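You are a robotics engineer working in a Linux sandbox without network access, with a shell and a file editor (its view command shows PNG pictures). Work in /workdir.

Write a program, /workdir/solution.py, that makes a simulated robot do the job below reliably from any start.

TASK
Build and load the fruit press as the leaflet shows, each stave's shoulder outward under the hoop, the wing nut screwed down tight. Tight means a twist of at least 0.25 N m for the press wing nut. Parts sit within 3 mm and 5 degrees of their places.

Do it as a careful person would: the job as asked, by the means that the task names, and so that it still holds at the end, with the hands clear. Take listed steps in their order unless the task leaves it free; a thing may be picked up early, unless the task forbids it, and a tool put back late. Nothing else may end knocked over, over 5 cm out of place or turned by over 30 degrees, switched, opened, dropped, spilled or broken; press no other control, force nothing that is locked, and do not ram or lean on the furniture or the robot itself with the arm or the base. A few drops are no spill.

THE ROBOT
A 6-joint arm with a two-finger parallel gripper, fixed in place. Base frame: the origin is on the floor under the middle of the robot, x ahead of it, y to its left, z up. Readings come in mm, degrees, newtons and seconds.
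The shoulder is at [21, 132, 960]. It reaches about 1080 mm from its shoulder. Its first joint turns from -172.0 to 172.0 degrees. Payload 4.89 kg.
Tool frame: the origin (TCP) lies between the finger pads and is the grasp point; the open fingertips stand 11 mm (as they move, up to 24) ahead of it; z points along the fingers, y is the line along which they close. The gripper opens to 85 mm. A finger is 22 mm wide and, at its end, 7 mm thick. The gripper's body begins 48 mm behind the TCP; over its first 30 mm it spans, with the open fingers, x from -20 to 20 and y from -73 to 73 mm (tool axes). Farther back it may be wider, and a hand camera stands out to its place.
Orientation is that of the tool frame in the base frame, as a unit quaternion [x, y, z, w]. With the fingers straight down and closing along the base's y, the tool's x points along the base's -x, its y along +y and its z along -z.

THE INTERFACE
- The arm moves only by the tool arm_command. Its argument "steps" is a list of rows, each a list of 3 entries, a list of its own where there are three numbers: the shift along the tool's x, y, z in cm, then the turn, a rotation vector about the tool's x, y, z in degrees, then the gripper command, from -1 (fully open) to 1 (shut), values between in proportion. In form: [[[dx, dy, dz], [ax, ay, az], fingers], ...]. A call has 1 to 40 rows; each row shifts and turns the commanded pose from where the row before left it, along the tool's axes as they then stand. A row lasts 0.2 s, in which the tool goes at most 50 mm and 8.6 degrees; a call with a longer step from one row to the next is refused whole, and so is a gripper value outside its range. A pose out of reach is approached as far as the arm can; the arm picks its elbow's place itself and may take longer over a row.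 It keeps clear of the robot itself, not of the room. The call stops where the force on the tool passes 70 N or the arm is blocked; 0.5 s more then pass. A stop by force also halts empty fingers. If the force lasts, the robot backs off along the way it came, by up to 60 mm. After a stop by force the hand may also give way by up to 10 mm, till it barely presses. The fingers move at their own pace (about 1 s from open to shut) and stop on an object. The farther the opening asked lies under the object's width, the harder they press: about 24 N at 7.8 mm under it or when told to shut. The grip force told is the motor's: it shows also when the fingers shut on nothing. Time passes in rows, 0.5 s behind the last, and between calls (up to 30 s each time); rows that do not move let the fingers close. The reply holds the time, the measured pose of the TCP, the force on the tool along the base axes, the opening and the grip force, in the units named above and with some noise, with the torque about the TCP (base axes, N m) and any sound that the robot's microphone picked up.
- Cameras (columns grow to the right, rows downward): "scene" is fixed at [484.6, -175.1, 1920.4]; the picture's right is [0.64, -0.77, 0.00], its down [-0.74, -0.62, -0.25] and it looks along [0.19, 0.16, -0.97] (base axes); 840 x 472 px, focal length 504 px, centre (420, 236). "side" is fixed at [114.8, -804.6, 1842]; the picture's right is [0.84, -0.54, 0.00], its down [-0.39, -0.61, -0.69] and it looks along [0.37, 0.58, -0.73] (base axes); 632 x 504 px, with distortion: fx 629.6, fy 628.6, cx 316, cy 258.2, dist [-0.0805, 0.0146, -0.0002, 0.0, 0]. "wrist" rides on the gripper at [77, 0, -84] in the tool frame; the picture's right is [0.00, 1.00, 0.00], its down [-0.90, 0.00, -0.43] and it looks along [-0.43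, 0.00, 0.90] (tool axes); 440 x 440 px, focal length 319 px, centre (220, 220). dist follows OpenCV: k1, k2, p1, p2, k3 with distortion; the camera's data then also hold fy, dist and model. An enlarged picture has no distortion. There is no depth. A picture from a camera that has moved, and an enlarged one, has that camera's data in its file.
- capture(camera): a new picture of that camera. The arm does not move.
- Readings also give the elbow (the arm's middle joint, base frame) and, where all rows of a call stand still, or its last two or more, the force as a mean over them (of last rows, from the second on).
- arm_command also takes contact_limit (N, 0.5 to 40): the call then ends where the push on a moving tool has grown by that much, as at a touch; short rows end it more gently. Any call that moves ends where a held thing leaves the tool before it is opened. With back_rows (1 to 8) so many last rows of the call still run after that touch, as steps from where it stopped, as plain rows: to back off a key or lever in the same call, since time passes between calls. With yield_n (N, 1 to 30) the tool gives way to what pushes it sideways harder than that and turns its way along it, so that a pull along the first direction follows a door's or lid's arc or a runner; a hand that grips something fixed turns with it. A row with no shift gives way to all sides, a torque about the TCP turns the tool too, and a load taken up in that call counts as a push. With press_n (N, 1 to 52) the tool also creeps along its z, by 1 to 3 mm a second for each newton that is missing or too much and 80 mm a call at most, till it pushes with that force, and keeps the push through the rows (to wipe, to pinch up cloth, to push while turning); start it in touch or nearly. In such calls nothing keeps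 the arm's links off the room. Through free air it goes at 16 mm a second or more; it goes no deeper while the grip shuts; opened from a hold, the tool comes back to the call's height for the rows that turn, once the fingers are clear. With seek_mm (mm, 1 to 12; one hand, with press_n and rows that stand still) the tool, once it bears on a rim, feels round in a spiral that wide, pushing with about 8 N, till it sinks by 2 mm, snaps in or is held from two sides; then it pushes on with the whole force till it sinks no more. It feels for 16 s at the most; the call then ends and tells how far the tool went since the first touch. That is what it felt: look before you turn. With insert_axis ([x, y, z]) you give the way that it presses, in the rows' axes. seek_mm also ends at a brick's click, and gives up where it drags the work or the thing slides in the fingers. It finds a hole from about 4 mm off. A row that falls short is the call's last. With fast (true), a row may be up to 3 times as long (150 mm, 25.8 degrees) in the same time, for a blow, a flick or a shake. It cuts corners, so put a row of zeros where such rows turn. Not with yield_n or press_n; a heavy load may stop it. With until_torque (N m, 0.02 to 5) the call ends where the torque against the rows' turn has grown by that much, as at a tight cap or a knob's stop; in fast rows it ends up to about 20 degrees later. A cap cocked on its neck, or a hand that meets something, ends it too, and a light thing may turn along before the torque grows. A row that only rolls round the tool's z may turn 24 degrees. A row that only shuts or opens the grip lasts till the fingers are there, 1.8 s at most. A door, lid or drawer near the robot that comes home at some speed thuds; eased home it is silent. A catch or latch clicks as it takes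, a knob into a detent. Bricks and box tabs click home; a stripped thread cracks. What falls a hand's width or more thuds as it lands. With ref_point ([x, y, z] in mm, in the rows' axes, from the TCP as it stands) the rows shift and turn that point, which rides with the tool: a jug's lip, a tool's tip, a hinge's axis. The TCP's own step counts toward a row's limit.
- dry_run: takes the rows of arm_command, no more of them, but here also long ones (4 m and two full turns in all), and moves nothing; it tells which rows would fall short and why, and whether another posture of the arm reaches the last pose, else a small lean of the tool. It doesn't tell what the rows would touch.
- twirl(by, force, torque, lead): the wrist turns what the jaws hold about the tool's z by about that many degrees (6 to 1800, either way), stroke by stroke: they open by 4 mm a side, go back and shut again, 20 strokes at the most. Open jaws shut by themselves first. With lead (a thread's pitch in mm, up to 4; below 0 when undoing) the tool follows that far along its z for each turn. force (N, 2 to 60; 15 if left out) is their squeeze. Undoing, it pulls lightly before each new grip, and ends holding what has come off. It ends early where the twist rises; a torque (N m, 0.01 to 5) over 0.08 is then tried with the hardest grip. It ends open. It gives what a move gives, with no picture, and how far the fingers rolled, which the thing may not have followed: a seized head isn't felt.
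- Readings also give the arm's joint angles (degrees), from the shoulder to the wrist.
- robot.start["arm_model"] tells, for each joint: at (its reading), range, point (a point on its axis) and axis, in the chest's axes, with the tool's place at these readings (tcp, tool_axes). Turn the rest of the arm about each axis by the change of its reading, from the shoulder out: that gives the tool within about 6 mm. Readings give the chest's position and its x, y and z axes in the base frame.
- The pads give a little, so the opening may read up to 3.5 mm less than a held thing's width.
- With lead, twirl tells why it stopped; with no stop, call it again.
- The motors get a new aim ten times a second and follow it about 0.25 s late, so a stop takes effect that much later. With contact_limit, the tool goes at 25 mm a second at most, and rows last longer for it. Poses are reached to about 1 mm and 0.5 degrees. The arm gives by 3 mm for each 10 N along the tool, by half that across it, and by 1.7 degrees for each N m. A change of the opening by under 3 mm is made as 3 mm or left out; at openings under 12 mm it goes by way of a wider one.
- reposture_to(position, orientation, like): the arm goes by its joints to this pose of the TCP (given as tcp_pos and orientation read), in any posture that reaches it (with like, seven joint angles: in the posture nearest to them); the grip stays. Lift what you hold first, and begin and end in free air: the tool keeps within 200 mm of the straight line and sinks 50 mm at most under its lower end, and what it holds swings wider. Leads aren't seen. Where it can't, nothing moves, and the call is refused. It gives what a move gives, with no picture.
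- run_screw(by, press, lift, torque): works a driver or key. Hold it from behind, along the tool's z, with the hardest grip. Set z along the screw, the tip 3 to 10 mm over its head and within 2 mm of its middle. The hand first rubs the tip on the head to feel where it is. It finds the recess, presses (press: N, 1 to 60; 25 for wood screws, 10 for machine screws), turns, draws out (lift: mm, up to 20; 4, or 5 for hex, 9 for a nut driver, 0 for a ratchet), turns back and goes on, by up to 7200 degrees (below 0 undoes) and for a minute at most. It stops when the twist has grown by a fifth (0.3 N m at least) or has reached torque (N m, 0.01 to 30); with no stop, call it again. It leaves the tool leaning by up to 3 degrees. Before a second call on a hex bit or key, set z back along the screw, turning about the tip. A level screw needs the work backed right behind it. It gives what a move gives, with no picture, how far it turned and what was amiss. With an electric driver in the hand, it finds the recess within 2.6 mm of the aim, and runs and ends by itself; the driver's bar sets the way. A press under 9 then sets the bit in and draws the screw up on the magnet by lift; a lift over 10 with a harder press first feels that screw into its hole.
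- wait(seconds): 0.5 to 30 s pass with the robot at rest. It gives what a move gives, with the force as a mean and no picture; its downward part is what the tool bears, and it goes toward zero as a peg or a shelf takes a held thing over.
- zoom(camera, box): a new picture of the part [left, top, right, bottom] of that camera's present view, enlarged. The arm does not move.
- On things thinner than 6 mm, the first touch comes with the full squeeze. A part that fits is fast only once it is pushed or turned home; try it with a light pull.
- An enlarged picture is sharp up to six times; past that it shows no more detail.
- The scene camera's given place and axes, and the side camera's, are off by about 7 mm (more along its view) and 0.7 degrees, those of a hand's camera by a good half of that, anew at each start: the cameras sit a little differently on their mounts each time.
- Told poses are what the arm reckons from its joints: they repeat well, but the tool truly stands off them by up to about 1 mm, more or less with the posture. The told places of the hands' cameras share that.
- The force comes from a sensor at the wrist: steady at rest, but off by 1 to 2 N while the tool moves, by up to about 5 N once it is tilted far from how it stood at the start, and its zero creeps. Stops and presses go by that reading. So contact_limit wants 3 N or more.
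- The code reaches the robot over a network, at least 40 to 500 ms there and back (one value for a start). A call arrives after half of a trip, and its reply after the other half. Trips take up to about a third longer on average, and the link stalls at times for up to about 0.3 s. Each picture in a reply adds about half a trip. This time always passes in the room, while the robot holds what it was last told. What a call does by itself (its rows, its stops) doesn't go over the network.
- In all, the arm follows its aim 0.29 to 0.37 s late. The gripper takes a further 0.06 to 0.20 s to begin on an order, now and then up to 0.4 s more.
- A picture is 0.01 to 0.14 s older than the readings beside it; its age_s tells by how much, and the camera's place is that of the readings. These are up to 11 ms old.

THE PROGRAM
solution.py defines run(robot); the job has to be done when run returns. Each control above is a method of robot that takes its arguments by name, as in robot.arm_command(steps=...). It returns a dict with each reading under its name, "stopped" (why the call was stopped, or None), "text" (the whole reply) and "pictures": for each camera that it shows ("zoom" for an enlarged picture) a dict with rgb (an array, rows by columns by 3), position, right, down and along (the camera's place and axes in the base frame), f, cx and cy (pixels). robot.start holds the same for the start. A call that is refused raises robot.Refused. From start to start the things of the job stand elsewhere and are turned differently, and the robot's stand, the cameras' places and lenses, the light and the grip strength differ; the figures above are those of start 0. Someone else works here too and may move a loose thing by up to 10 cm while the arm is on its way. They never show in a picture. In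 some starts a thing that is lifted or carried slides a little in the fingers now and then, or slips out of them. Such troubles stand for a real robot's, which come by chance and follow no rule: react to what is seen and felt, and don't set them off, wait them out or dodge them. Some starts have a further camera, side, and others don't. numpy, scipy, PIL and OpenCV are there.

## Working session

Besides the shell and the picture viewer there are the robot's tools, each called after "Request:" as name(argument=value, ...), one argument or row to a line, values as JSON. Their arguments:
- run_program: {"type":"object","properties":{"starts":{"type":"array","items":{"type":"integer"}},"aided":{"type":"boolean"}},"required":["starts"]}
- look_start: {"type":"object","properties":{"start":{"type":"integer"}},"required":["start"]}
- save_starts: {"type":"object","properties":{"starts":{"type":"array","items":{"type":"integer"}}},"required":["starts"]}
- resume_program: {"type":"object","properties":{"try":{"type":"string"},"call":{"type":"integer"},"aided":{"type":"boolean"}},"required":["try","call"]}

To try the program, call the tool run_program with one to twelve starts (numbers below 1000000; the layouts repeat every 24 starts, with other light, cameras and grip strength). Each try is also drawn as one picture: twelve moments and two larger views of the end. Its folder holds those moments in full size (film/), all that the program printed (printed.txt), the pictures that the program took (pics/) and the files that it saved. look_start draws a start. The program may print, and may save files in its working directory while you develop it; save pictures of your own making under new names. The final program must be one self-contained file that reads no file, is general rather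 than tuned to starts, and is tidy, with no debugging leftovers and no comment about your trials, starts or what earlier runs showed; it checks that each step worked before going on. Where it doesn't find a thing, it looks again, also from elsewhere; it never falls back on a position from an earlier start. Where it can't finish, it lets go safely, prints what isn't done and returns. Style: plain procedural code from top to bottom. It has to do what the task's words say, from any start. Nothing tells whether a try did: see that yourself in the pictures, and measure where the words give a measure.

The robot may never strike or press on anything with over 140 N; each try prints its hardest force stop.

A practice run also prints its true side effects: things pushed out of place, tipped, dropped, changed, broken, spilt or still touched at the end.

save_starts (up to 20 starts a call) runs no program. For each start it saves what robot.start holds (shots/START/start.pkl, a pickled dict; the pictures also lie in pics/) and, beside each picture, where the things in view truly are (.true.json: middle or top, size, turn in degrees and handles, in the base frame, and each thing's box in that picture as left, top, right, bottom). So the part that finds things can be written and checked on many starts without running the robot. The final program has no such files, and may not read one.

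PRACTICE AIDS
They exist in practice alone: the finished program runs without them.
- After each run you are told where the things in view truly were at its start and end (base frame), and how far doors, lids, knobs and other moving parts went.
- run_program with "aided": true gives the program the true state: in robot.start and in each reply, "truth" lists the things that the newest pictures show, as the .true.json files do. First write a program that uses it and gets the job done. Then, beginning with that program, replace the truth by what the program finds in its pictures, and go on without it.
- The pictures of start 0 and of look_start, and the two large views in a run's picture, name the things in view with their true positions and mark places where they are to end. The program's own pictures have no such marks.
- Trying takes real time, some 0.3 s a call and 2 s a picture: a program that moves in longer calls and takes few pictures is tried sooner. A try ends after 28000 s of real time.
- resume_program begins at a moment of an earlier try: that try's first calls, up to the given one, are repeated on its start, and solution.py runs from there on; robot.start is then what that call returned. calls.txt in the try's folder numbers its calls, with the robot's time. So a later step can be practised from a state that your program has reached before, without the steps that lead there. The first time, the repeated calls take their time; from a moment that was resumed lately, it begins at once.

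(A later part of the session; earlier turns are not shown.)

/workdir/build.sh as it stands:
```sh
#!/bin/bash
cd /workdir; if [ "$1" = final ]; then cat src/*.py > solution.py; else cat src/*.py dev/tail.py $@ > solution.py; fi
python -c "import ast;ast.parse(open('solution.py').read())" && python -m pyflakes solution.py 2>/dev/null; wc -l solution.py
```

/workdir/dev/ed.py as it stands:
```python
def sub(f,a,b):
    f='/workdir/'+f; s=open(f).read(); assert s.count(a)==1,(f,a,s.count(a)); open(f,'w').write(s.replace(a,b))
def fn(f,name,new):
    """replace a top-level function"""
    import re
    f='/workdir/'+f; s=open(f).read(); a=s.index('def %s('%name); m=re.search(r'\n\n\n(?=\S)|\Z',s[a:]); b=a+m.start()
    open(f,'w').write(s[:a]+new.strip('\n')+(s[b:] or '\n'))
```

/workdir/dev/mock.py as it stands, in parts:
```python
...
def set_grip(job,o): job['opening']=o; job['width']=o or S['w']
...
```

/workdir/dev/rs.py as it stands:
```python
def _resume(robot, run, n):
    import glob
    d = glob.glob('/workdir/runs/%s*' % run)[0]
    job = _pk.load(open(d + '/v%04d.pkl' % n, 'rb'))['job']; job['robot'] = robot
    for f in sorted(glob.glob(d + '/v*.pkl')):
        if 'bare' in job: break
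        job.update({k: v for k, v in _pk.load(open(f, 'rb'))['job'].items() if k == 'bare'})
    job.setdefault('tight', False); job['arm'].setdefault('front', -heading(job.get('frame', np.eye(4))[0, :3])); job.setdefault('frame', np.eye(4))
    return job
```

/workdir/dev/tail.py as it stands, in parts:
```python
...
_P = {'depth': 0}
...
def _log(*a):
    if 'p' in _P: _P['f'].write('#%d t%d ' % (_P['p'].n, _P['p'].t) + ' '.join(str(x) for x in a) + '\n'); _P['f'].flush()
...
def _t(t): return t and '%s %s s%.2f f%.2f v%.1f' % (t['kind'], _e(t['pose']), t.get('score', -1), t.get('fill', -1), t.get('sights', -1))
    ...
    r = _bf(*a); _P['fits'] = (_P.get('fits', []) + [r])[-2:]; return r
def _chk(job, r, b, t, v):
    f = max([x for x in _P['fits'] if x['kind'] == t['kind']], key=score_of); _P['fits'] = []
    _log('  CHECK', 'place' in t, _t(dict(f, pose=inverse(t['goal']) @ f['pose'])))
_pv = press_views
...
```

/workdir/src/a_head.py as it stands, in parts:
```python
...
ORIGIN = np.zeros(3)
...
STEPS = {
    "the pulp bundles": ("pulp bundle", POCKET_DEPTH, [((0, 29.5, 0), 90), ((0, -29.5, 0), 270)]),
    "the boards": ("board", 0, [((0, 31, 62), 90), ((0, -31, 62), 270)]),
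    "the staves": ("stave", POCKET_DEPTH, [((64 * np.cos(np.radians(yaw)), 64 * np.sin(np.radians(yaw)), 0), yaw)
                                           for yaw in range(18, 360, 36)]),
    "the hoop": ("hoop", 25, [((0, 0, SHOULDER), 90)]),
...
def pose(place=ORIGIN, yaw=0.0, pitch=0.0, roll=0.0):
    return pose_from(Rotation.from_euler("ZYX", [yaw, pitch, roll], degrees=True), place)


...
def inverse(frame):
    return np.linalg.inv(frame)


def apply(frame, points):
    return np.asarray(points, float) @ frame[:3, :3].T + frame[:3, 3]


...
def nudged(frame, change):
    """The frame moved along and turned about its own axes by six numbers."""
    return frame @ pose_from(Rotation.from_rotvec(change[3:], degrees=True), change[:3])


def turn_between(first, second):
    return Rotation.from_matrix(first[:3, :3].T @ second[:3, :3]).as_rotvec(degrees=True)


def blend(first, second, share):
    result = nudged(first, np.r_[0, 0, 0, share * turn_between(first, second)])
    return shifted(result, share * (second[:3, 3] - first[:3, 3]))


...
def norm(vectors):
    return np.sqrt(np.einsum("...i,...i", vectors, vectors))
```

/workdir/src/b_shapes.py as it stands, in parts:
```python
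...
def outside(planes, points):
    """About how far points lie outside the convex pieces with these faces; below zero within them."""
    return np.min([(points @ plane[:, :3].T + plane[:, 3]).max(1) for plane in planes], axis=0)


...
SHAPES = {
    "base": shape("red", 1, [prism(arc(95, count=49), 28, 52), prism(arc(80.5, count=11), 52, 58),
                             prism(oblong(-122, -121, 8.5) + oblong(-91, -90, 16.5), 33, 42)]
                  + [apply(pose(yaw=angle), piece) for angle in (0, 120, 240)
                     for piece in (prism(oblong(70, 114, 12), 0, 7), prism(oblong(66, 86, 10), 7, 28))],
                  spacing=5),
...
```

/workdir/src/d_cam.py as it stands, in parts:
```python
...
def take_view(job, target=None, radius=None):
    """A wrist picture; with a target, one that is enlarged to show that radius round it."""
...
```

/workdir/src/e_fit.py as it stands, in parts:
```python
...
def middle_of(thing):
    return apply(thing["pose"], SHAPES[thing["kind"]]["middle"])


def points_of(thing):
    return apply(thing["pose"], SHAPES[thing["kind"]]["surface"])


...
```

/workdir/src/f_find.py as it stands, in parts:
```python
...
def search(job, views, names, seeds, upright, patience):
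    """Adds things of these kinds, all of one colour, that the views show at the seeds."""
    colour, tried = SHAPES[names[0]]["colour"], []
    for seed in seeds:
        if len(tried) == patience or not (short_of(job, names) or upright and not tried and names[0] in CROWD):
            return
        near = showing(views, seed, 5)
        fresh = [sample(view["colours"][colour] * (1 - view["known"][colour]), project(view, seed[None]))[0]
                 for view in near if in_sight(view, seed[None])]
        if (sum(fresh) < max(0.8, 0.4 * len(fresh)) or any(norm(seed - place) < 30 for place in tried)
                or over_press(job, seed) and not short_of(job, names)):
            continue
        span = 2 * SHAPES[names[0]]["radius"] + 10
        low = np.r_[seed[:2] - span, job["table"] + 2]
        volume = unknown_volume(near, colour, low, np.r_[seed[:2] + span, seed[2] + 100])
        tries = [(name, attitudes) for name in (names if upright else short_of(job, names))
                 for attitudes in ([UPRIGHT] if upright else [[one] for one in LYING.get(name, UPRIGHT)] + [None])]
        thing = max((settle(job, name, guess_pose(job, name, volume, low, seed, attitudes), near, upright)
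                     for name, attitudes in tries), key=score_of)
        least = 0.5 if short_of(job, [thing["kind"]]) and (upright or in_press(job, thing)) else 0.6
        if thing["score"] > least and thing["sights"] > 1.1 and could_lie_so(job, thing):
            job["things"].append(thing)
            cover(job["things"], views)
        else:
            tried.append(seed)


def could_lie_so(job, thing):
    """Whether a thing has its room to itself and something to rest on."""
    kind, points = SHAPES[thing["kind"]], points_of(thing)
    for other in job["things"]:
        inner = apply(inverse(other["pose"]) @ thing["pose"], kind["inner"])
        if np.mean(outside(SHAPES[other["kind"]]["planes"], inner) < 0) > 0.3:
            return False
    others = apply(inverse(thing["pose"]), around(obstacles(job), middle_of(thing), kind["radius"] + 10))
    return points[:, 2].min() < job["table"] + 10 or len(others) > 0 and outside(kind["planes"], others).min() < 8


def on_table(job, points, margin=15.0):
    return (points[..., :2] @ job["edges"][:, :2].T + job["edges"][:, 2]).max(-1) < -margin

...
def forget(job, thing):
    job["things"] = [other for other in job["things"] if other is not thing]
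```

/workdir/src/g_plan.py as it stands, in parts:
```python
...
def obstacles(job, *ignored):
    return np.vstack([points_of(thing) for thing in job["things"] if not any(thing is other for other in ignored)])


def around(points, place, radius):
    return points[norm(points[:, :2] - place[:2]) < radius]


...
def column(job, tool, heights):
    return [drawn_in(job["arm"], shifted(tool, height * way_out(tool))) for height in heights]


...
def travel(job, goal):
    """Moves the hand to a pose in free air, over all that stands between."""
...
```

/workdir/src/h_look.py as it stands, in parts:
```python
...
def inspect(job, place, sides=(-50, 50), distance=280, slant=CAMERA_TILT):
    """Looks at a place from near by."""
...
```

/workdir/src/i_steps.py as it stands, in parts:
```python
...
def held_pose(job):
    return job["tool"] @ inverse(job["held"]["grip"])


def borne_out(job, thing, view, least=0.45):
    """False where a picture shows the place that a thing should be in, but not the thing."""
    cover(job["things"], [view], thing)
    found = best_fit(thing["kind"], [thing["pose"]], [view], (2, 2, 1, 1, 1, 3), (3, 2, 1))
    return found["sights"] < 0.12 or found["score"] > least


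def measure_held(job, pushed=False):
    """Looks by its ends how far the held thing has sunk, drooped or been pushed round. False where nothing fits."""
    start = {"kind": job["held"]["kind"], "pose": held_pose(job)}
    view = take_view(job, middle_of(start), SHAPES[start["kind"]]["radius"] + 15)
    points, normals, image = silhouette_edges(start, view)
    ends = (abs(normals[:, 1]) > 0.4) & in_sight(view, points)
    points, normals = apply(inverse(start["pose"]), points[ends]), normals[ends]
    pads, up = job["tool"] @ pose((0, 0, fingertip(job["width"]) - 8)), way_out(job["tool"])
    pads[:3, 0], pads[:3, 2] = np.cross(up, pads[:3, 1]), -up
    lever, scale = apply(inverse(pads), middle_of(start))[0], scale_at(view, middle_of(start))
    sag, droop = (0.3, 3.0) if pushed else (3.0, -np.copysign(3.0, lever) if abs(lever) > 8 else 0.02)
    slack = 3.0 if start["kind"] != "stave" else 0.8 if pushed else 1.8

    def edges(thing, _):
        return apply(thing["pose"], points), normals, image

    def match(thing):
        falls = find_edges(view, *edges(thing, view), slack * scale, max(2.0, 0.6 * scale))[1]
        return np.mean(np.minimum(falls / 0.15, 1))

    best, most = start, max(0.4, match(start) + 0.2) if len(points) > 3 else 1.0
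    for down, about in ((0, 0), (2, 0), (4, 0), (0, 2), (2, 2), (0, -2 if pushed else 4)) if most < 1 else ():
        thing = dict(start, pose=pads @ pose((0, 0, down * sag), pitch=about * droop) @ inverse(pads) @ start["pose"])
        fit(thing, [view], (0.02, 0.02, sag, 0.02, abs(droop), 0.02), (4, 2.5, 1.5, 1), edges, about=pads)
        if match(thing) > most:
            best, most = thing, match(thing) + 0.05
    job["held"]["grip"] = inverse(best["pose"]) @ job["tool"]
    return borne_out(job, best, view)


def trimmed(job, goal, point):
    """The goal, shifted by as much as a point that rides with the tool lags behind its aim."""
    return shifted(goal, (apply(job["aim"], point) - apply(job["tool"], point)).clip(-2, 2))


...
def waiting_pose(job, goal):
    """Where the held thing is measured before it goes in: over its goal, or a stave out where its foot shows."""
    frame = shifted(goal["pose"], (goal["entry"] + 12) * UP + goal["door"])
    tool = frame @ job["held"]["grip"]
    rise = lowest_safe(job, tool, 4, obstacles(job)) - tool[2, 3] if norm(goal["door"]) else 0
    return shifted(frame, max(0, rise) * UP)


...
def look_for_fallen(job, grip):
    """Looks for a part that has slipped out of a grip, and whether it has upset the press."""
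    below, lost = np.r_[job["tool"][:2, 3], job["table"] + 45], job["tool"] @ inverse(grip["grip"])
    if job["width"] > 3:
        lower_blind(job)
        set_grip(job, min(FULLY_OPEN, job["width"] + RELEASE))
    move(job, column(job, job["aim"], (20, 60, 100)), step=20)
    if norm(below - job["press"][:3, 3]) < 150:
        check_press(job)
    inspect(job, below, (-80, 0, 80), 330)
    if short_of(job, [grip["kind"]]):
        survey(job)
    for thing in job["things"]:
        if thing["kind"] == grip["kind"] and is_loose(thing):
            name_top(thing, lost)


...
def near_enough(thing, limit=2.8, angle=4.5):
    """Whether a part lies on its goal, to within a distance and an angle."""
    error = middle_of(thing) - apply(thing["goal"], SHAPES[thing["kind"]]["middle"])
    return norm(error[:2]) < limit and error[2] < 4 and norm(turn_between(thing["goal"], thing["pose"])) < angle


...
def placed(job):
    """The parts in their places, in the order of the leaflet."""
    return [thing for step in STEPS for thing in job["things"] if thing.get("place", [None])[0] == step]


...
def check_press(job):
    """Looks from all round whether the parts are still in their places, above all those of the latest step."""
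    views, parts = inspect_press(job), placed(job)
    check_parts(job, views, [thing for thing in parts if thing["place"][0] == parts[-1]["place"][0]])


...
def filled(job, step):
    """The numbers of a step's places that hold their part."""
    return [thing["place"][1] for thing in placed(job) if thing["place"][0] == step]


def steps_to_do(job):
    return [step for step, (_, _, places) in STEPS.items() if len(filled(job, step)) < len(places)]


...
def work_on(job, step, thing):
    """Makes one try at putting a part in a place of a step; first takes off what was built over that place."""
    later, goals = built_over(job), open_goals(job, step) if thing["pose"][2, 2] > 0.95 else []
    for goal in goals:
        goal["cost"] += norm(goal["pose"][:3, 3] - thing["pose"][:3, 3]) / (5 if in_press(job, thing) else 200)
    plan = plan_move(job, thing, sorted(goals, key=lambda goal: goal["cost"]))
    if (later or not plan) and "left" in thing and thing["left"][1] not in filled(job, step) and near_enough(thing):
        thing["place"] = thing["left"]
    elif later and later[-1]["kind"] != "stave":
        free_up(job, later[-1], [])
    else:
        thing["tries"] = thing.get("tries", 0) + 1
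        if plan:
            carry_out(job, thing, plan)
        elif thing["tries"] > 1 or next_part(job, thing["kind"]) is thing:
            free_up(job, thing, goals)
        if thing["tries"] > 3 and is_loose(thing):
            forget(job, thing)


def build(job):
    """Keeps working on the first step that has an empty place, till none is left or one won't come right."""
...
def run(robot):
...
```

```bash
cd /workdir; cat > /tmp/e1.py <<'EOF'
import sys; sys.path.insert(0,'dev')
from ed import *
F='src/i_steps.py'
sub(F,'''    if (later or not plan) and "left" in thing and thing["left"][1] not in filled(job, step) and near_enough(thing):
''','''    vacant = "left" in thing and all(other["place"] != thing["left"] for other in placed(job))
    if vacant and (later or not plan) and near_enough(thing):
''')
sub('dev/tail.py','''def _chk(job, r, b, t, v):
    f = max([x for x in _P['fits'] if x['kind'] == t['kind']], key=score_of); _P['fits'] = []
    _log('  CHECK', 'place' in t, _t(dict(f, pose=inverse(t['goal']) @ f['pose'])))''','''def _chk(job, r, b, t, v, fresh):
    f = max([x for x in _P['fits'] if x['kind'] == t['kind']], key=score_of); _P['fits'] = []
    if fresh or f['sights'] >= 1: _log('  CHECK' if fresh or 'place' not in t else '  old', 'place' in t, _t(dict(f, pose=inverse(t['goal']) @ f['pose'])), '' if fresh else 'OLD')''')
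EOF
python /tmp/e1.py; cat > dev/x_drop2.py <<'EOF'
exec(open('/workdir/dev/rs.py').read()); exec(open('/workdir/dev/cfg.py').read())
_R = np.random.default_rng(int(_time.time())); _D = {'n': 0}
_move0 = move
def move(job, path, step=45.0, **o):
    h = job['held']
    if h and step == 21 and not o and not h.get('rolled') and 'place' in h['goal']:
        h['rolled'] = 1
        if h['moves'] == 1 and _D['n'] < MOST and _R.random() < PROB.get(h['kind'], 0):
            full = path + [waiting_pose(job, h['goal']) @ h['grip']]
            stops = [blend(a, b, s) for a, b in zip(full, full[1:]) for s in np.arange(0, 1, 10 / max(10, norm((a - b)[:3, 3])))] + full[-1:]
            ks = [k for k, f in enumerate(stops) if norm((f @ inverse(h['grip']) - job['press'])[:2, 3]) < RAD.get(h['kind'], 95) and k > 2]
            if ks:
                _D['n'] += 1; k = int(_R.choice(ks))
                if not _move0(job, stops[:k:2] + [stops[k]], step): return False
                set_grip(job, min(85, job['width'] + 10)); set_grip(job, 0) if RAD.get('shut', 1) else None; job['aim'] = job['tool']
                _log('!! INJECT', h['kind'], (inverse(job['press']) @ held_pose(job))[:3, 3].round(), 'w', job['width'])
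                return False
    return _move0(job, path, step, **o)
def _test(robot):
    job = _resume(robot, *RUN)
    for s in list(STEPS)[UNTIL:]: del STEPS[s]
    build(job); move(job, column(job, job["aim"], [80]))
    print('undone', steps_to_do(job), job['tight'])
EOF
cat > dev/cfg.py <<'EOF'
RUN = ('048_start73', 351); UNTIL = 7; MOST = 2; PROB = {'block': 0.5, 'wing nut': 0.7}; RAD = {}
EOF
cd dev; python mock.py 30 | cut -c1-400; cd ..; ./build.sh dev/x_drop2.py; sed -n 349,353p runs/048_start73/calls.txt | cut -c1-100
```

```text
30 [] 57s rows 2549 {'look': 25.0, 'go': 25.0, 'down': 7.8, 'leave': 0.4} [] 
    pu(118/200 r40 g2) pu(74/83 r41 g2) bo(114/200 r44 g2) bo(74/187 r56 g2) wi*ASIDE*(11/12 r15 g10) st(65/70 r30 g13) st(41/117 r37 g17) st(7/70 r28 g16) st(26/69 r23 g17) st(45/69 r32 g17) st(47/70 r24 g17) st(44/69 r40 g17) st(7/69 r39 g17) st(7/70 r37 g17) st(7/69 r48 g17) ho(119/200 r38 g12) bl(136/166 r28 g2) bl(157/200 r35 g2) bl(86/167 r33 g3) bl(80/200 r47 g3) wi(160/200 r36 g12)
2073 solution.py
349 879.2 s zoom
350 883.7 s arm_command
351 883.9 s zoom
352 889.4 s arm_command
353 889.6 s capture
```

Request:
resume_program(
  try="048_start73",
  call=351,
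  aided=true,
)

```text
start 73: the program ran to its end; ended at 2524 s after 645 calls; force stops 0; side effects: none; picture: runs/050_start73/film.png
truly, at the start (base frame, mm): oak stave middle [817.0, -10.0, 792.0], turned -136.0 degrees; oak stave middle [923.0, 59.0, 792.0], turned -95.0 degrees; oak stave middle [979.0, 330.0, 792.0], turned 150.0 degrees; oak stave middle [659.0, 287.0, 792.0], turned 94.0 degrees; oak stave middle [968.0, 219.0, 792.0], turned -82.0 degrees; oak stave middle [727.0, 392.0, 792.0], turned 19.0 degrees; oak stave middle [685.0, 3.0, 792.0], turned 37.0 degrees; oak stave middle [671.0, 111.0, 792.0], turned 40.0 degrees; oak stave middle [758.0, 70.0, 792.0], turned 7.0 degrees; oak stave middle [840.0, -212.0, 792.0], turned -49.0 degrees; pulp bundle middle [613.0, -2.0, 771.0], turned 156.0 degrees; half-moon board middle [651.0, 225.0, 747.0], turned 71.0 degrees; pulp bundle middle [628.0, -168.0, 771.0], turned 175.0 degrees; half-moon board middle [645.0, 379.0, 747.0], turned 160.0 degrees; press block middle [921.0, -200.0, 751.0], turned 161.0 degrees; press block middle [671.0, -639.0, 751.0], turned -99.0 degrees
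truly, at the end (base frame, mm): oak stave middle [760.0, -36.0, 834.0], turned 90.0 degrees; oak stave middle [723.0, -48.0, 835.0], turned 126.0 degrees; oak stave middle [723.0, -151.0, 835.0], turned -126.0 degrees; oak stave middle [700.0, -120.0, 835.0], turned -161.0 degrees; oak stave middle [700.0, -80.0, 835.0], turned 162.0 degrees; oak stave middle [760.0, -164.0, 835.0], turned -90.0 degrees; oak stave middle [797.0, -48.0, 835.0], turned 54.0 degrees; oak stave middle [797.0, -151.0, 835.0], turned -54.0 degrees; oak stave middle [822.0, -120.0, 835.0], turned -19.0 degrees; oak stave middle [822.0, -80.0, 835.0], turned 18.0 degrees; pulp bundle middle [760.0, -70.0, 813.0], turned 90.0 degrees; half-moon board middle [759.0, -68.0, 851.0], turned 90.0 degrees; pulp bundle middle [760.0, -130.0, 813.0], turned -90.0 degrees; half-moon board middle [759.0, -129.0, 851.0], turned -87.0 degrees; press block middle [921.0, -200.0, 751.0], turned 161.0 degrees; press block middle [821.0, -305.0, 751.0], turned 1.0 degrees
undone ['the hoop', 'the lower blocks', 'the upper blocks', 'the wing nut'] False
```

```bash
cd /workdir; ls runs | tail -1; ./lg $(ls runs | tail -1) '' 170 | grep -vE 'borne True|old True|carry True|^\[' | head -70
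```

```text
050_start73
#4 inspect 0s [919. -203.] [2, 4] bl79 
#8 inspect 1s [636. -363.] [6, 8] bl89 wi89 bl90 
#14 TAKE True block [635.1 -361.6 740.3][0.6 -0. -0.1] s0.90 grip [25.4 0. 34.8][-180. -15. -180.] w22 o44 c15.3 -> 1 w 22.1
#17 !! INJECT block [-27. -7. 100.] w 0.0
#17 carry False 1.0s [733. -84. 917.]
#26 inspect_press 1s [20, 22, 24, 26] ['block [-29.6 -20.6 90.5][-76.3 -19. -19.5] s0.85'] 
#26 CHECK True hoop [0.8 -0.2 0.1][-0. 1.5 -0.3] s0.66 
#26 check_press None
#32 inspect 1s [733. -84.] [28, 30, 32] bl84 
#32 look_for_fallen None
#40 inspect_press 1s [34, 36, 38, 40] ['block [-29.8 -20.6 90.2][-76.3 -19.2 -19.7] s0.86'] 
#40 make_way 1s block [730.2 -123.6 872.5][-76.3 -19.2 -19.6] s0.86 True
#46 TAKE True block [730.2 -123.6 872.5][-76.4 -19.2 -19.4] s0.86 grip [31.4 -0. 34.8][-0. 15. 180.] w22 o44 c8.7 -> [820.1 -307.9 740.4][-90. 0. 0.] w 22.1
#49 held bl [-0. 0. 0.][0. 0. 0.] w 22.1 err 
#51 lower True [0.4 0.7 -2.1]
#57 inspect 1s [821. -308.] [55, 57] bl91 bl93 bl90 
#63 TAKE True block [821.9 -308.3 737.8][-89.6 0. 2.6] s0.92 grip [25.4 -0. 34.8][-0. 15. 180.] w22 o44 c14.8 -> 0 w 22.1
#66 held bl [0. -0. 0.][-0. 0. 0.] w 22.1 err 
#68 lower True [0.1 -0.2 -2.8]
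#74 CHECK True block [0.3 -0.4 -1.2][0.9 0.3 -0.5] s0.76 
#82 inspect 1s [731. -450.] [76, 78, 80, 82] bl92 
#88 TAKE True block [728.7 -449.2 738.4][6.9 -0.2 -2.] s0.92 grip [25.4 0. 34.8][180. -15. 180.] w22 o44 c15.6 -> 1 w 22.1
#91 held bl [-0. 0. -0.][-0. 0. 0.] w 22.1 err 
#93 lower True [-0.1 0.1 -1.7]
#99 CHECK True block [-0.4 0.5 -1.1][-0.4 0.1 1.] s0.76 
#99 STEP the lower blocks True
#103 inspect 1s [670. -641.] [101, 103] bl90 
#109 TAKE True block [669. -641.6 740.3][-98.7 0. 0.2] s0.90 grip [22. 0. 35.2][-180. 0. -180.] w22 o44 c7.0 -> 1 w 22.1
#113 !! INJECT block [44. -68. 123.] w 0.0
#113 carry False 1.1s [826. -173. 941.]
#122 inspect_press 1s [116, 118, 120, 122] ['block [0.3 -0.9 72.4][-89.7 -1.3 1.5] s0.62'] 
#122 CHECK True block [-0.3 0.5 -1.7][-0.4 -0.1 1.2] s0.80 
#122 CHECK True block [0.2 0.2 -1.6][0.7 -0.1 1.] s0.75 
#122 check_press None
#128 inspect 1s [826. -173.] [124, 126, 128] bl86 bl61 
#128 look_for_fallen None
#136 inspect_press 1s [130, 132, 134, 136] ['block [0. -0.9 72.5][-89.6 -1.4 1.1] s0.64'] 
#142 TAKE True block [760. -103.8 854.8][-89.5 -1.5 1.2] s0.64 grip [0. 0. 24.7][-90. 0. 180.] w78 o84 c25.4 -> 1 w 78.1
#145 held bl [0. -0. -0.][0. 0. 0.] w 78.1 err 
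#147 lower True [0.3 0.2 3.5]
#153 CHECK False block [-3.3 4.1 0.4][-15.4 -1.1 1.1] s0.52 
#161 inspect_press 1s [155, 157, 159, 161] ['block [5. -24.3 94.9][168.3 -10.8 4.2] s0.57'] 
#168 TAKE False block [765. -127.3 877.3][168.3 -10.8 4.2] s0.57 grip [-22. 0. 35.2][-0. 0. 180.] w22 o44 c23.8 -> 1 w 44.5
#176 inspect_press 1s [170, 172, 174, 176] ['block [6. -26. 98.][-174.6 -0. 0.] s0.43'] 
#184 TAKE False block [766. -129. 880.4][-174.6 -0. -0.] s0.43 grip [-28. 0. 35.2][180. 0. 180.] w22 o44 c6.0 -> 1 w 44.8
#192 inspect_press 1s [186, 188, 190, 192] ['block [5.9 -25.3 98.][-173.3 -0. 0.] s0.46'] 
#200 TAKE False block [766. -128.3 880.4][-173.3 -0. -0.] s0.46 grip [-28. -0. 35.2][-180. 0. -180.] w22 o44 c5.9 -> 1 w 44.2
#208 inspect_press 1s [202, 204, 206, 208] ['block [5.9 -25.2 98.][-173.3 -0. 0.] s0.47'] 
#216 TAKE False block [765.9 -128.2 880.4][-173.3 -0. -0.] s0.47 grip [-28. 0. 35.2][-180. 0. -180.] w22 o44 c5.9 -> 1 w 44.5
#220 inspect 1s [978. -340.] [218, 220] bl79 bl92 
#226 TAKE True block [977.2 -341.5 740.4][-32.3 0. 0.2] s0.79 grip [-31.4 0. 34.8][180. 15. 180.] w22 o44 c7.1 -> 1 w 22.1
#228 carry False 1.1s [728. -124. 938.]
#230 held bl [0. -0. 0.][0. 0. -0.] w 22.1 err [0.6 0.4 0.3] 0 0 
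#232 carry False 0.5s [728. -125. 938.]
#234 held bl [0. -0. -0.][0. 0. -0.] w 22.1 err [0.7 0.7 -0.7] 0 0 
#236 carry False 0.5s [729. -124. 942.]
#238 held bl [0. -0. -0.][-0. 0. 0.] w 22.1 err [0.6 0.3 -0.5] 0 0 
#241 held bl [0. -0. -0.][-0. 0. 0.] w 22.1 err [-0.1 1. -0.2] 0 0 
#243 lower True [0.1 0.4 0.]
#245 put_aside block [820.1 -307.6 740.4][0.2 -0.4 0.1] s0.50
#253 inspect_press 1s [247, 249, 251, 253] [] 
#253 CHECK False block [0.1 2.6 -1.7][-1.5 0.1 0.9] s0.73 
#253 CHECK False block [-0.6 -8.1 1.3][13.4 -0.4 -0.4] s0.24 
#253 CHECK False hoop [0.5 -2.7 0.9][1.5 0.6 0.8] s0.70 OLD
#253 check_press None
#262 inspect_press 3s [256, 258, 260, 262] ['hoop [2.9 0.8 78.2][91.4 0. 0.] s0.64', 'block [-23.7 0.3 74.3][88.4 0.1 1.] s0.72', 'block [10.3 -19. 88.3][16.2 18.9 11.2] 
#264 borne False ho 0.27 pre
#264 TAKE False hoop [763. -102.2 860.6][91.4 -0. -0.] s0.64 grip [85. 0. 25.4][-180. 0. -180.] w16 o38 c4.4 -> 0 w 38.4
#273 inspect_press 2s [267, 269, 271, 273] ['hoop [2.9 0.8 78.2][91.4 0. 0.] s0.64', 'block [-23.7 0.2 74.2][88.3 -0.1 1.] s0.83', 'block [10.2 -19. 88.3][16.3 18.9 11.5]
#275 borne False ho 0.31 pre
```

```bash
cd /workdir; for r in runs/04[68]* runs/037*; do grep -m1 survey $r/log.txt | sed 's/.*\]//' | tr ' ' '\n' | cut -c1-2 | sort | uniq -c | awk '$2!=""{printf "%s%d ",$2,$1}'; echo; done | sort | uniq -c; ./lg 050_start73 '' 150 | grep -vE 'borne True|old True|carry True|^\[|held' | sed -n 58,110p
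```

```text
     18 ba1 bl4 bo2 ho1 le1 pu2 ra1 sp1 st10 wi1 
      4 ba1 bl5 bo2 ho1 le1 pu2 ra1 sp1 st10 wi1 
#262 inspect_press 3s [256, 258, 260, 262] ['hoop [2.9 0.8 78.2][91.4 0. 0.] s0.64', 'block [-23.7 0.3 74.3][88.4 0.1 1.] s0.72', 'block [10.3 -19. 88
#264 borne False ho 0.27 pre
#264 TAKE False hoop [763. -102.2 860.6][91.4 -0. -0.] s0.64 grip [85. 0. 25.4][-180. 0. -180.] w16 o38 c4.4 -> 0 w 38.4
#273 inspect_press 2s [267, 269, 271, 273] ['hoop [2.9 0.8 78.2][91.4 0. 0.] s0.64', 'block [-23.7 0.2 74.2][88.3 -0.1 1.] s0.83', 'block [10.2 -19. 8
#275 borne False ho 0.31 pre
#275 TAKE False hoop [762.9 -102.2 860.6][91.4 -0. -0.] s0.64 grip [85. 0. 25.4][180. 0. 180.] w16 o38 c4.4 -> 0 w 38.1
#284 inspect_press 2s [278, 280, 282, 284] ['hoop [3. 0.8 78.2][91.4 0. 0.] s0.63', 'block [-23.6 0.1 74.3][88.2 -0.5 0.8] s0.83', 'block [10.2 -18.8 
#286 borne False ho 0.29 pre
#286 TAKE False hoop [763. -102.2 860.6][91.4 -0. 0.] s0.63 grip [85. -0. 25.4][180. 0. 180.] w16 o38 c4.5 -> 0 w 38.1
#295 inspect_press 2s [289, 291, 293, 295] ['hoop [3. 0.9 78.2][91.4 0. 0.] s0.63', 'block [-23.7 0.1 74.3][88.4 -0.1 1.] s0.84', 'block [10.3 -18.5 8
#297 borne False ho 0.31 pre
#297 TAKE False hoop [763. -102.1 860.5][91.4 -0. 0.] s0.63 grip [85. 0. 25.4][-180. 0. -180.] w16 o38 c4.4 -> 0 w 38.4
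#321 survey 8s  ba66 sp0 le67 ra81 bl82 wi92 bl73 bl86 bl73 ho66
#329 inspect_press 2s [323, 325, 327, 329] ['block [-23.8 0.2 74.2][88.5 -0. 1.5] s0.84', 'block [10.4 -20.5 87.7][15.9 19.2 5.7] s0.80', 'hoop [2.9 0
#338 inspect_press 2s [332, 334, 336, 338] ['block [-23.6 0.3 74.4][88.4 -0.1 1.2] s0.84', 'block [10.6 -20.3 87.7][15.9 19.2 6.] s0.81', 'hoop [3. 0.
#340 borne False ho 0.27 pre
#340 TAKE False hoop [763. -102.1 860.5][91.4 -0. -0.] s0.63 grip [85. 0. 25.4][180. 0. 180.] w16 o38 c4.5 -> 0 w 38.1
#349 inspect_press 2s [343, 345, 347, 349] ['block [-23.6 0.1 74.2][88.5 -0. 1.2] s0.82', 'block [10.6 -20.6 87.8][15.8 19.3 5.3] s0.80', 'hoop [3. 0.
#351 borne False ho 0.31 pre
#351 TAKE False hoop [763.1 -102.3 860.6][91.3 -0. -0.] s0.64 grip [85. 0. 25.4][-180. 0. -180.] w16 o38 c4.5 -> 0 w 38.4
#360 inspect_press 2s [354, 356, 358, 360] ['block [-23.6 0.3 74.][88.4 0. 1.4] s0.83', 'block [10.7 -20.4 87.5][15.9 19.2 5.8] s0.81', 'hoop [3.1 0.9
#362 borne False ho 0.24 pre
#362 TAKE False hoop [763.1 -102.1 860.6][91.4 -0. -0.] s0.66 grip [85. 0. 25.4][180. 0. 180.] w16 o38 c4.5 -> 0 w 38.1
#371 inspect_press 2s [365, 367, 369, 371] ['block [-23.7 0.1 74.3][88.5 -0. 1.2] s0.83', 'block [10.5 -20.4 87.8][15.8 19.3 5.8] s0.83', 'hoop [2.9 0
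#373 borne False ho 0.27 pre
#373 TAKE False hoop [762.9 -102.2 860.6][91.4 -0. -0.] s0.63 grip [85. -0. 25.4][-180. 0. -180.] w16 o38 c4.4 -> 0 w 38.1
#397 survey 9s  ba66 sp0 le67 ra81 bl82 wi87 bl74 bl85 bl78 ho66
#405 inspect_press 2s [399, 401, 403, 405] ['block [-23.6 0.1 74.3][88.3 -0.2 1.2] s0.85', 'block [10.7 -20.5 87.6][15.8 19.2 5.7] s0.81', 'hoop [3.1 
#414 inspect_press 2s [408, 410, 412, 414] ['block [-23.7 0.3 74.3][88.4 -0.2 1.3] s0.83', 'block [10.6 -20.4 87.9][15.9 19.4 5.7] s0.81', 'hoop [3.1 
#416 borne False ho 0.30 pre
#416 TAKE False hoop [763.1 -102.2 860.5][91.4 -0. -0.] s0.63 grip [85. -0. 25.4][-180. 0. -180.] w16 o38 c4.5 -> 0 w 38.4
#425 inspect_press 2s [419, 421, 423, 425] ['block [-23.7 0.2 74.5][88.4 -0.2 1.2] s0.83', 'block [10.6 -20.4 87.6][16. 19. 6.] s0.81', 'hoop [3. 0.8 
#427 borne False ho 0.27 pre
#427 TAKE False hoop [763. -102.2 860.5][91.4 -0. -0.] s0.63 grip [85. 0. 25.4][180. 0. 180.] w16 o38 c4.5 -> 0 w 38.4
#436 inspect_press 2s [430, 432, 434, 436] ['block [-23.5 0.2 74.5][88.4 -0. 1.1] s0.84', 'block [10.6 -20.4 87.9][15.8 19.3 5.9] s0.81', 'hoop [3.1 0
#438 borne False ho 0.28 pre
#438 TAKE False hoop [763.1 -102.2 860.5][91.4 -0. -0.] s0.62 grip [85. 0. 25.4][180. 0. 180.] w16 o38 c4.5 -> 0 w 38.1
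#447 inspect_press 2s [441, 443, 445, 447] ['block [-23.7 0.1 74.3][88.4 -0.2 1.2] s0.85', 'block [10.6 -20.5 87.7][15.9 19.3 5.8] s0.81', 'hoop [2.9 
#449 borne False ho 0.31 pre
#449 TAKE False hoop [762.9 -102.3 860.5][91.3 -0. -0.] s0.63 grip [85. -0. 25.4][-180. 0. -180.] w16 o38 c4.5 -> 0 w 38.1
#473 survey 9s  ba66 sp0 le67 ra81 bl80 wi90 bl74 bl86 bl83 ho75
#481 inspect_press 2s [475, 477, 479, 481] ['block [-23.7 0.2 74.1][88.3 -0.2 1.4] s0.83', 'block [10.6 -20.5 87.7][15.9 19.2 5.8] s0.80', 'hoop [3.1 
#490 inspect_press 2s [484, 486, 488, 490] ['block [-23.6 0.1 74.1][88.5 0.1 1.3] s0.83', 'block [10.7 -20.6 87.5][15.8 19.3 5.6] s0.81', 'hoop [3. 0.
#492 borne False ho 0.26 pre
#492 TAKE False hoop [763. -102.2 860.5][91.4 -0. 0.] s0.64 grip [85. 0. 25.4][-180. 0. -180.] w16 o38 c4.5 -> 0 w 37.8
#501 inspect_press 2s [495, 497, 499, 501] ['block [-23.7 0.3 74.2][88.4 0.1 1.4] s0.82', 'block [10.7 -20.4 87.7][15.8 19.3 5.5] s0.81', 'hoop [3.1 0
#503 borne False ho 0.27 pre
#503 TAKE False hoop [763.1 -102.1 860.5][91.3 -0. -0.] s0.63 grip [85. 0. 25.4][180. 0. 180.] w16 o38 c4.5 -> 0 w 37.8
#512 inspect_press 2s [506, 508, 510, 512] ['block [-23.6 0.2 74.5][88.5 0. 1.3] s0.84', 'block [10.7 -20.4 87.8][15.9 19.1 6.3] s0.81', 'hoop [3. 0.8
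#514 borne False ho 0.29 pre
#514 TAKE False hoop [763.1 -102.2 860.5][91.4 -0. -0.] s0.62 grip [85. 0. 25.4][180. 0. 180.] w16 o38 c4.5 -> 0 w 37.8
#523 inspect_press 2s [517, 519, 521, 523] ['block [-23.7 0.2 74.3][88.5 -0.1 1.3] s0.84', 'block [10.5 -20.4 87.6][15.8 19.3 6.1] s0.81', 'hoop [3. 0
#525 borne False ho 0.26 pre
```

```bash
cd /workdir; for r in runs/04[68]* runs/037*; do l=$(grep -m1 survey $r/log.txt | grep -oE 'bl[0-9]+' | tr '\n' ' '); [ $(echo $l | wc -w) = 5 ] && echo $r $l; done; cat dev/t9.py
```

```text
runs/046_start55 bl92 bl83 bl91 bl92 bl52
runs/046_start60 bl94 bl89 bl87 bl84 bl53
runs/046_start63 bl90 bl87 bl90 bl89 bl52
runs/037_start50 bl93 bl80 bl85 bl82 bl53
from load import *
exec(source()); G=globals(); ims=[]
for a in sys.argv[1:]:
    r,n=a.split(':'); d=glob.glob('/workdir/runs/%s*'%r)[0]
    v=pickle.load(open(d+'/v%04d.pkl'%int(n),'rb')); job=v['job']; prepare_view(job,v)
    T=[t for t in job['things'] if t['kind'] not in ('base','spindle')]
    ims.append(overlay(v,T,G,int(os.environ.get('K',1))))
    if os.environ.get('L'): ims.append(labels(v))
show(ims,4)
```

```bash
cd /workdir; cat > /tmp/e1.py <<'EOF'
import sys; sys.path.insert(0,'dev')
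from ed import *
F='src/i_steps.py'
fn('src/f_find.py','could_lie_so','''
def could_lie_so(job, thing):
    """Whether a thing has its room to itself and something to rest on."""
    kind, points, back = SHAPES[thing["kind"]], points_of(thing), inverse(thing["pose"])
    for other in job["things"]:
        inner = apply(inverse(back @ other["pose"]), kind["inner"])
        fixed = "place" in other or other["kind"] == "spindle" and thing["kind"] != "wing nut"
        if (np.mean(outside(SHAPES[other["kind"]]["planes"], inner) < 0) > 0.3
                or fixed and outside(kind["planes"], apply(back, points_of(other))).min() < -6):
            return False
    others = apply(back, around(obstacles(job), middle_of(thing), kind["radius"] + 10))
    return points[:, 2].min() < job["table"] + 10 or len(others) > 0 and outside(kind["planes"], others).min() < 8
''')
sub(F,'''    if norm(below - job["press"][:3, 3]) < 150:
        check_press(job)
    inspect(job, below, (-80, 0, 80), 330)
''','''    inspect(job, below, (-80, 0, 80), 330)
    if norm(below - job["press"][:3, 3]) < 150:
        check_press(job)
''')
fn(F,'take','''
def still_there(job, thing, least):
    """Whether a new picture bears out a thing's pose. Of one thing, that is doubted only once."""
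    if thing.get("doubted") or borne_out(job, thing, take_view(job), least):
        return True
    thing["doubted"] = True
    return False


def take(job, thing, plan):
    """Grips a thing, with a look before and after. False where it wasn't there, or isn't in the fingers as planned."""
    tool = plan["tool"]
    job["opening"] = plan["opening"]
    if not (travel(job, column(job, tool, [80])[0]) and still_there(job, thing, thing["score"] / 2)):
        return False
    move(job, column(job, tool, (55, 35)), step=20)
    if move(job, [trimmed(job, tool, ORIGIN)], step=5, contact_limit=5):
        set_grip(job, 0)
        miss = np.r_[(inverse(tool) @ job["tool"])[:3, 3], turn_between(tool, job["tool"])] * (1, 0, 1, 0, 1, 0)
        grip = nudged(plan["grip"], miss)
        if abs(job["width"] - plan["width"]) < 4:
            thing["pose"] = job["tool"] @ inverse(grip)
            if still_there(job, thing, 0.45):
                job["held"] = dict(plan, grip=grip, moves=thing.get("moves", 0) + 1)
                forget(job, thing)
                return True
        set_grip(job, plan["opening"])
    move(job, column(job, job["aim"], (20, 50, 80)), step=20)
    return False
''')
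sub(F,'def borne_out(job, thing, view, least=0.45):','def borne_out(job, thing, view, least):')
sub(F,'return borne_out(job, best, view)','return borne_out(job, best, view, 0.45)')
EOF
python /tmp/e1.py; cd dev; cat t25.py; python t9.py 050_start73:256 050_start73:258 050_start73:260 050_start73:262 050_start73:116 050_start73:118 050_start73:120 050_start73:122
```

```text
from load import *
exec(source()); G=globals(); exec(open('rs.py').read().replace('_pk','pickle'))
def V(run,ns):
    d=glob.glob('/workdir/runs/%s*'%run)[0]; o=[]
    for n in ns:
        v=pickle.load(open(d+'/v%04d.pkl'%n,'rb')); prepare_view(v['job'],v); o.append(v)
    return o
def E(T): return '%s%s' % (T[:3, 3].round(1), Rotation.from_matrix(T[:3, :3]).as_euler('ZYX', degrees=True).round(1))
if __name__=='__main__':
  job=_resume(None,'048_start72',398); b=[t for t in job['things'] if 'left' in t][0]; print(E(b['pose']))
  job2=_resume(None,'048_start72',402); print(E([t for t in job2['things'] if 'left' in t][0]['pose']))
  ims=[]
  for ns in ((398,400),(402,404,406,408)):
    vs=V('048_start72',ns); cover(job["things"],vs,b)
    for v in vs:
        t=dict(b); judge(t,[v]); print(v['n'],{k:round(float(t[k]),2) for k in ('score','fill','sights')})
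        c=project(v,middle_of(b)).astype(int); crop=lambda im,k:im[max(0,(c[1]-70)*k):(c[1]+70)*k,max(0,(c[0]-70)*k):(c[0]+70)*k]
        ims+= [crop(overlay(v,[b],G,2),2),cv2.resize(crop(labels(v),1),None,fx=2,fy=2,interpolation=0)]
        print('   tint',np.median(sample(v['tints'],project(v,apply(b['pose'],SHAPES['block']['inner']))),axis=0)*[1,1,4])
    f=best_fit('block',[b['pose']],vs,STACKED,(4,2,1.5,1)); print(E(f['pose']),f['score'],f['fill'])
  show(ims,6)
```

View /workdir/m0.png

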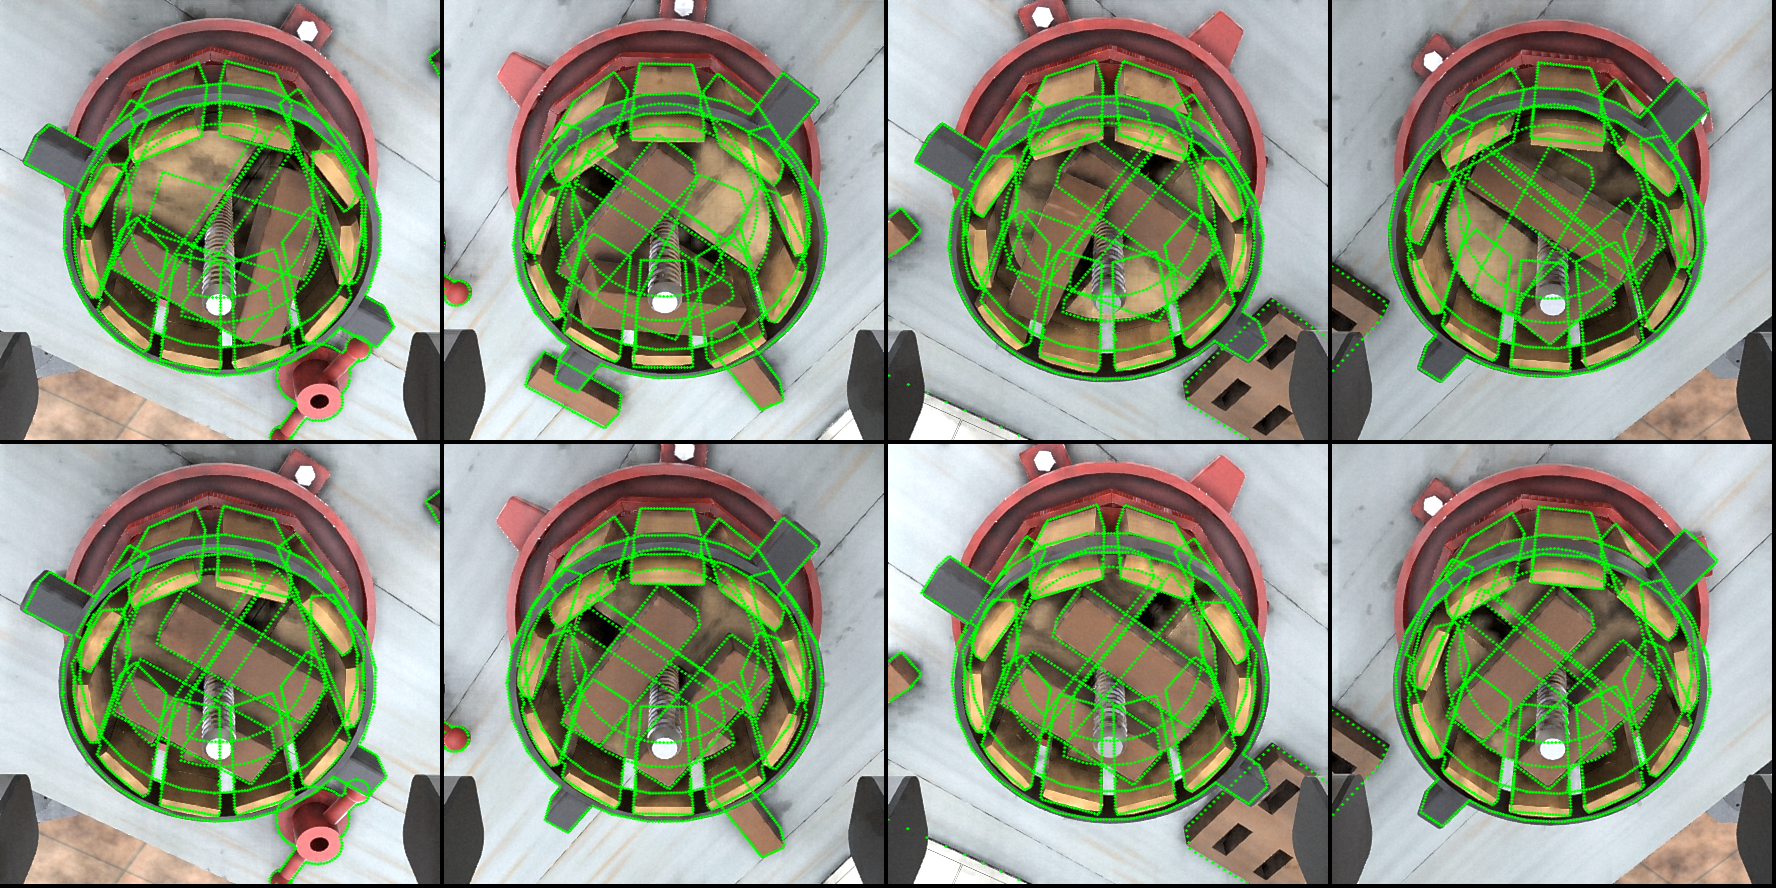

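```bash
cd /workdir; python - <<'EOF'
import sys; sys.path.insert(0,'dev')
from ed import *
sub('dev/x_drop2.py',"    h = job['held']\n","    h = job['held']\n    if _P['p'].n > globals().get('LIMIT', 330) and not h: raise StopIteration\n")
sub('dev/x_drop2.py','''    build(job); move(job, column(job, job["aim"], [80]))
''','''    try: build(job); move(job, column(job, job["aim"], [80]))
    except StopIteration: print('LIMIT')
''')
EOF
cat > ll <<'EOF'
#!/bin/bash
# last run(s), compact
for r in $(ls /workdir/runs | tail -${1:-1}); do echo "== $r"; /workdir/lg $r '' ${2:-150} | grep -vE 'borne True|old True|carry True|^\[|held.*err[^S]*$|lower True|CHECK True|check_press|look_for_f|inspect [0-9]' | sed -e 's/ grip \[.*\] w/ w/' -e 's/ o[0-9]* c[0-9.]*//' -e 's/inspect_press [0-9]*s \[[0-9, ]*\]/IP/' | head -${3:-45}; done
EOF
chmod +x ll; ./build.sh dev/x_drop2.py
```

```text
2084 solution.py
```

Request:
resume_program(
  try="048_start73",
  call=351,
  aided=true,
)

```text
start 73: the program ran to its end; ended at 1661 s after 331 calls; force stops 0; side effects: fp nut on the floor; picture: runs/051_start73/film.png
truly, at the start (base frame, mm): oak stave middle [817.0, -10.0, 792.0], turned -136.0 degrees; oak stave middle [923.0, 59.0, 792.0], turned -95.0 degrees; oak stave middle [979.0, 330.0, 792.0], turned 150.0 degrees; oak stave middle [659.0, 287.0, 792.0], turned 94.0 degrees; oak stave middle [968.0, 219.0, 792.0], turned -82.0 degrees; oak stave middle [727.0, 392.0, 792.0], turned 19.0 degrees; oak stave middle [685.0, 3.0, 792.0], turned 37.0 degrees; oak stave middle [671.0, 111.0, 792.0], turned 40.0 degrees; oak stave middle [758.0, 70.0, 792.0], turned 7.0 degrees; oak stave middle [840.0, -212.0, 792.0], turned -49.0 degrees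; pulp bundle middle [613.0, -2.0, 771.0], turned 156.0 degrees; half-moon board middle [651.0, 225.0, 747.0], turned 71.0 degrees; pulp bundle middle [628.0, -168.0, 771.0], turned 175.0 degrees; half-moon board middle [645.0, 379.0, 747.0], turned 160.0 degrees; press block middle [921.0, -200.0, 751.0], turned 161.0 degrees; press block middle [671.0, -639.0, 751.0], turned -99.0 degrees
truly, at the end (base frame, mm): oak stave middle [760.0, -36.0, 834.0], turned 90.0 degrees; oak stave middle [723.0, -48.0, 835.0], turned 126.0 degrees; oak stave middle [723.0, -151.0, 835.0], turned -126.0 degrees; oak stave middle [701.0, -119.0, 835.0], turned -162.0 degrees; oak stave middle [700.0, -80.0, 835.0], turned 162.0 degrees; oak stave middle [760.0, -164.0, 835.0], turned -90.0 degrees; oak stave middle [797.0, -48.0, 835.0], turned 54.0 degrees; oak stave middle [798.0, -152.0, 834.0], turned -54.0 degrees; oak stave middle [821.0, -119.0, 834.0], turned -18.0 degrees; oak stave middle [821.0, -80.0, 835.0], turned 18.0 degrees; pulp bundle middle [760.0, -70.0, 813.0], turned 90.0 degrees; half-moon board middle [759.0, -68.0, 851.0], turned 90.0 degrees; pulp bundle middle [760.0, -130.0, 813.0], turned -90.0 degrees; half-moon board middle [760.0, -131.0, 851.0], turned -90.0 degrees; press block middle [760.0, -79.0, 891.0], turned 180.0 degrees; press block middle [759.0, -121.0, 891.0], turned 0.0 degrees
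LIMIT
undone ['the wing nut'] False
```

Request:
resume_program(
  try="048_start73",
  call=351,
  aided=true,
)

```text
start 73: the program ran to its end; ended at 1808 s after 336 calls; force stops 0; side effects: fp block1 on the floor; fp nut on the floor; picture: runs/052_start73/film.png
truly, at the start (base frame, mm): oak stave middle [817.0, -10.0, 792.0], turned -136.0 degrees; oak stave middle [923.0, 59.0, 792.0], turned -95.0 degrees; oak stave middle [979.0, 330.0, 792.0], turned 150.0 degrees; oak stave middle [659.0, 287.0, 792.0], turned 94.0 degrees; oak stave middle [968.0, 219.0, 792.0], turned -82.0 degrees; oak stave middle [727.0, 392.0, 792.0], turned 19.0 degrees; oak stave middle [685.0, 3.0, 792.0], turned 37.0 degrees; oak stave middle [671.0, 111.0, 792.0], turned 40.0 degrees; oak stave middle [758.0, 70.0, 792.0], turned 7.0 degrees; oak stave middle [840.0, -212.0, 792.0], turned -49.0 degrees; pulp bundle middle [613.0, -2.0, 771.0], turned 156.0 degrees; half-moon board middle [651.0, 225.0, 747.0], turned 71.0 degrees; pulp bundle middle [628.0, -168.0, 771.0], turned 175.0 degrees; half-moon board middle [645.0, 379.0, 747.0], turned 160.0 degrees; press block middle [921.0, -200.0, 751.0], turned 161.0 degrees; press block middle [671.0, -639.0, 751.0], turned -99.0 degrees
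truly, at the end (base frame, mm): oak stave middle [760.0, -36.0, 834.0], turned 90.0 degrees; oak stave middle [723.0, -48.0, 834.0], turned 126.0 degrees; oak stave middle [722.0, -152.0, 835.0], turned -126.0 degrees; oak stave middle [699.0, -120.0, 834.0], turned -161.0 degrees; oak stave middle [699.0, -80.0, 834.0], turned 162.0 degrees; oak stave middle [760.0, -164.0, 835.0], turned -90.0 degrees; oak stave middle [798.0, -48.0, 834.0], turned 54.0 degrees; oak stave middle [798.0, -152.0, 834.0], turned -54.0 degrees; oak stave middle [821.0, -120.0, 834.0], turned -18.0 degrees; oak stave middle [821.0, -80.0, 834.0], turned 18.0 degrees; pulp bundle middle [760.0, -70.0, 813.0], turned 90.0 degrees; half-moon board middle [758.0, -69.0, 851.0], turned 89.0 degrees; pulp bundle middle [760.0, -130.0, 813.0], turned -90.0 degrees; half-moon board middle [759.0, -130.0, 851.0], turned -89.0 degrees; press block middle [781.0, -100.0, 869.0], turned -90.0 degrees; press block middle [329.0, -52.0, 11.0], turned 30.0 degrees
LIMIT
undone ['the lower blocks', 'the upper blocks', 'the wing nut'] False
```

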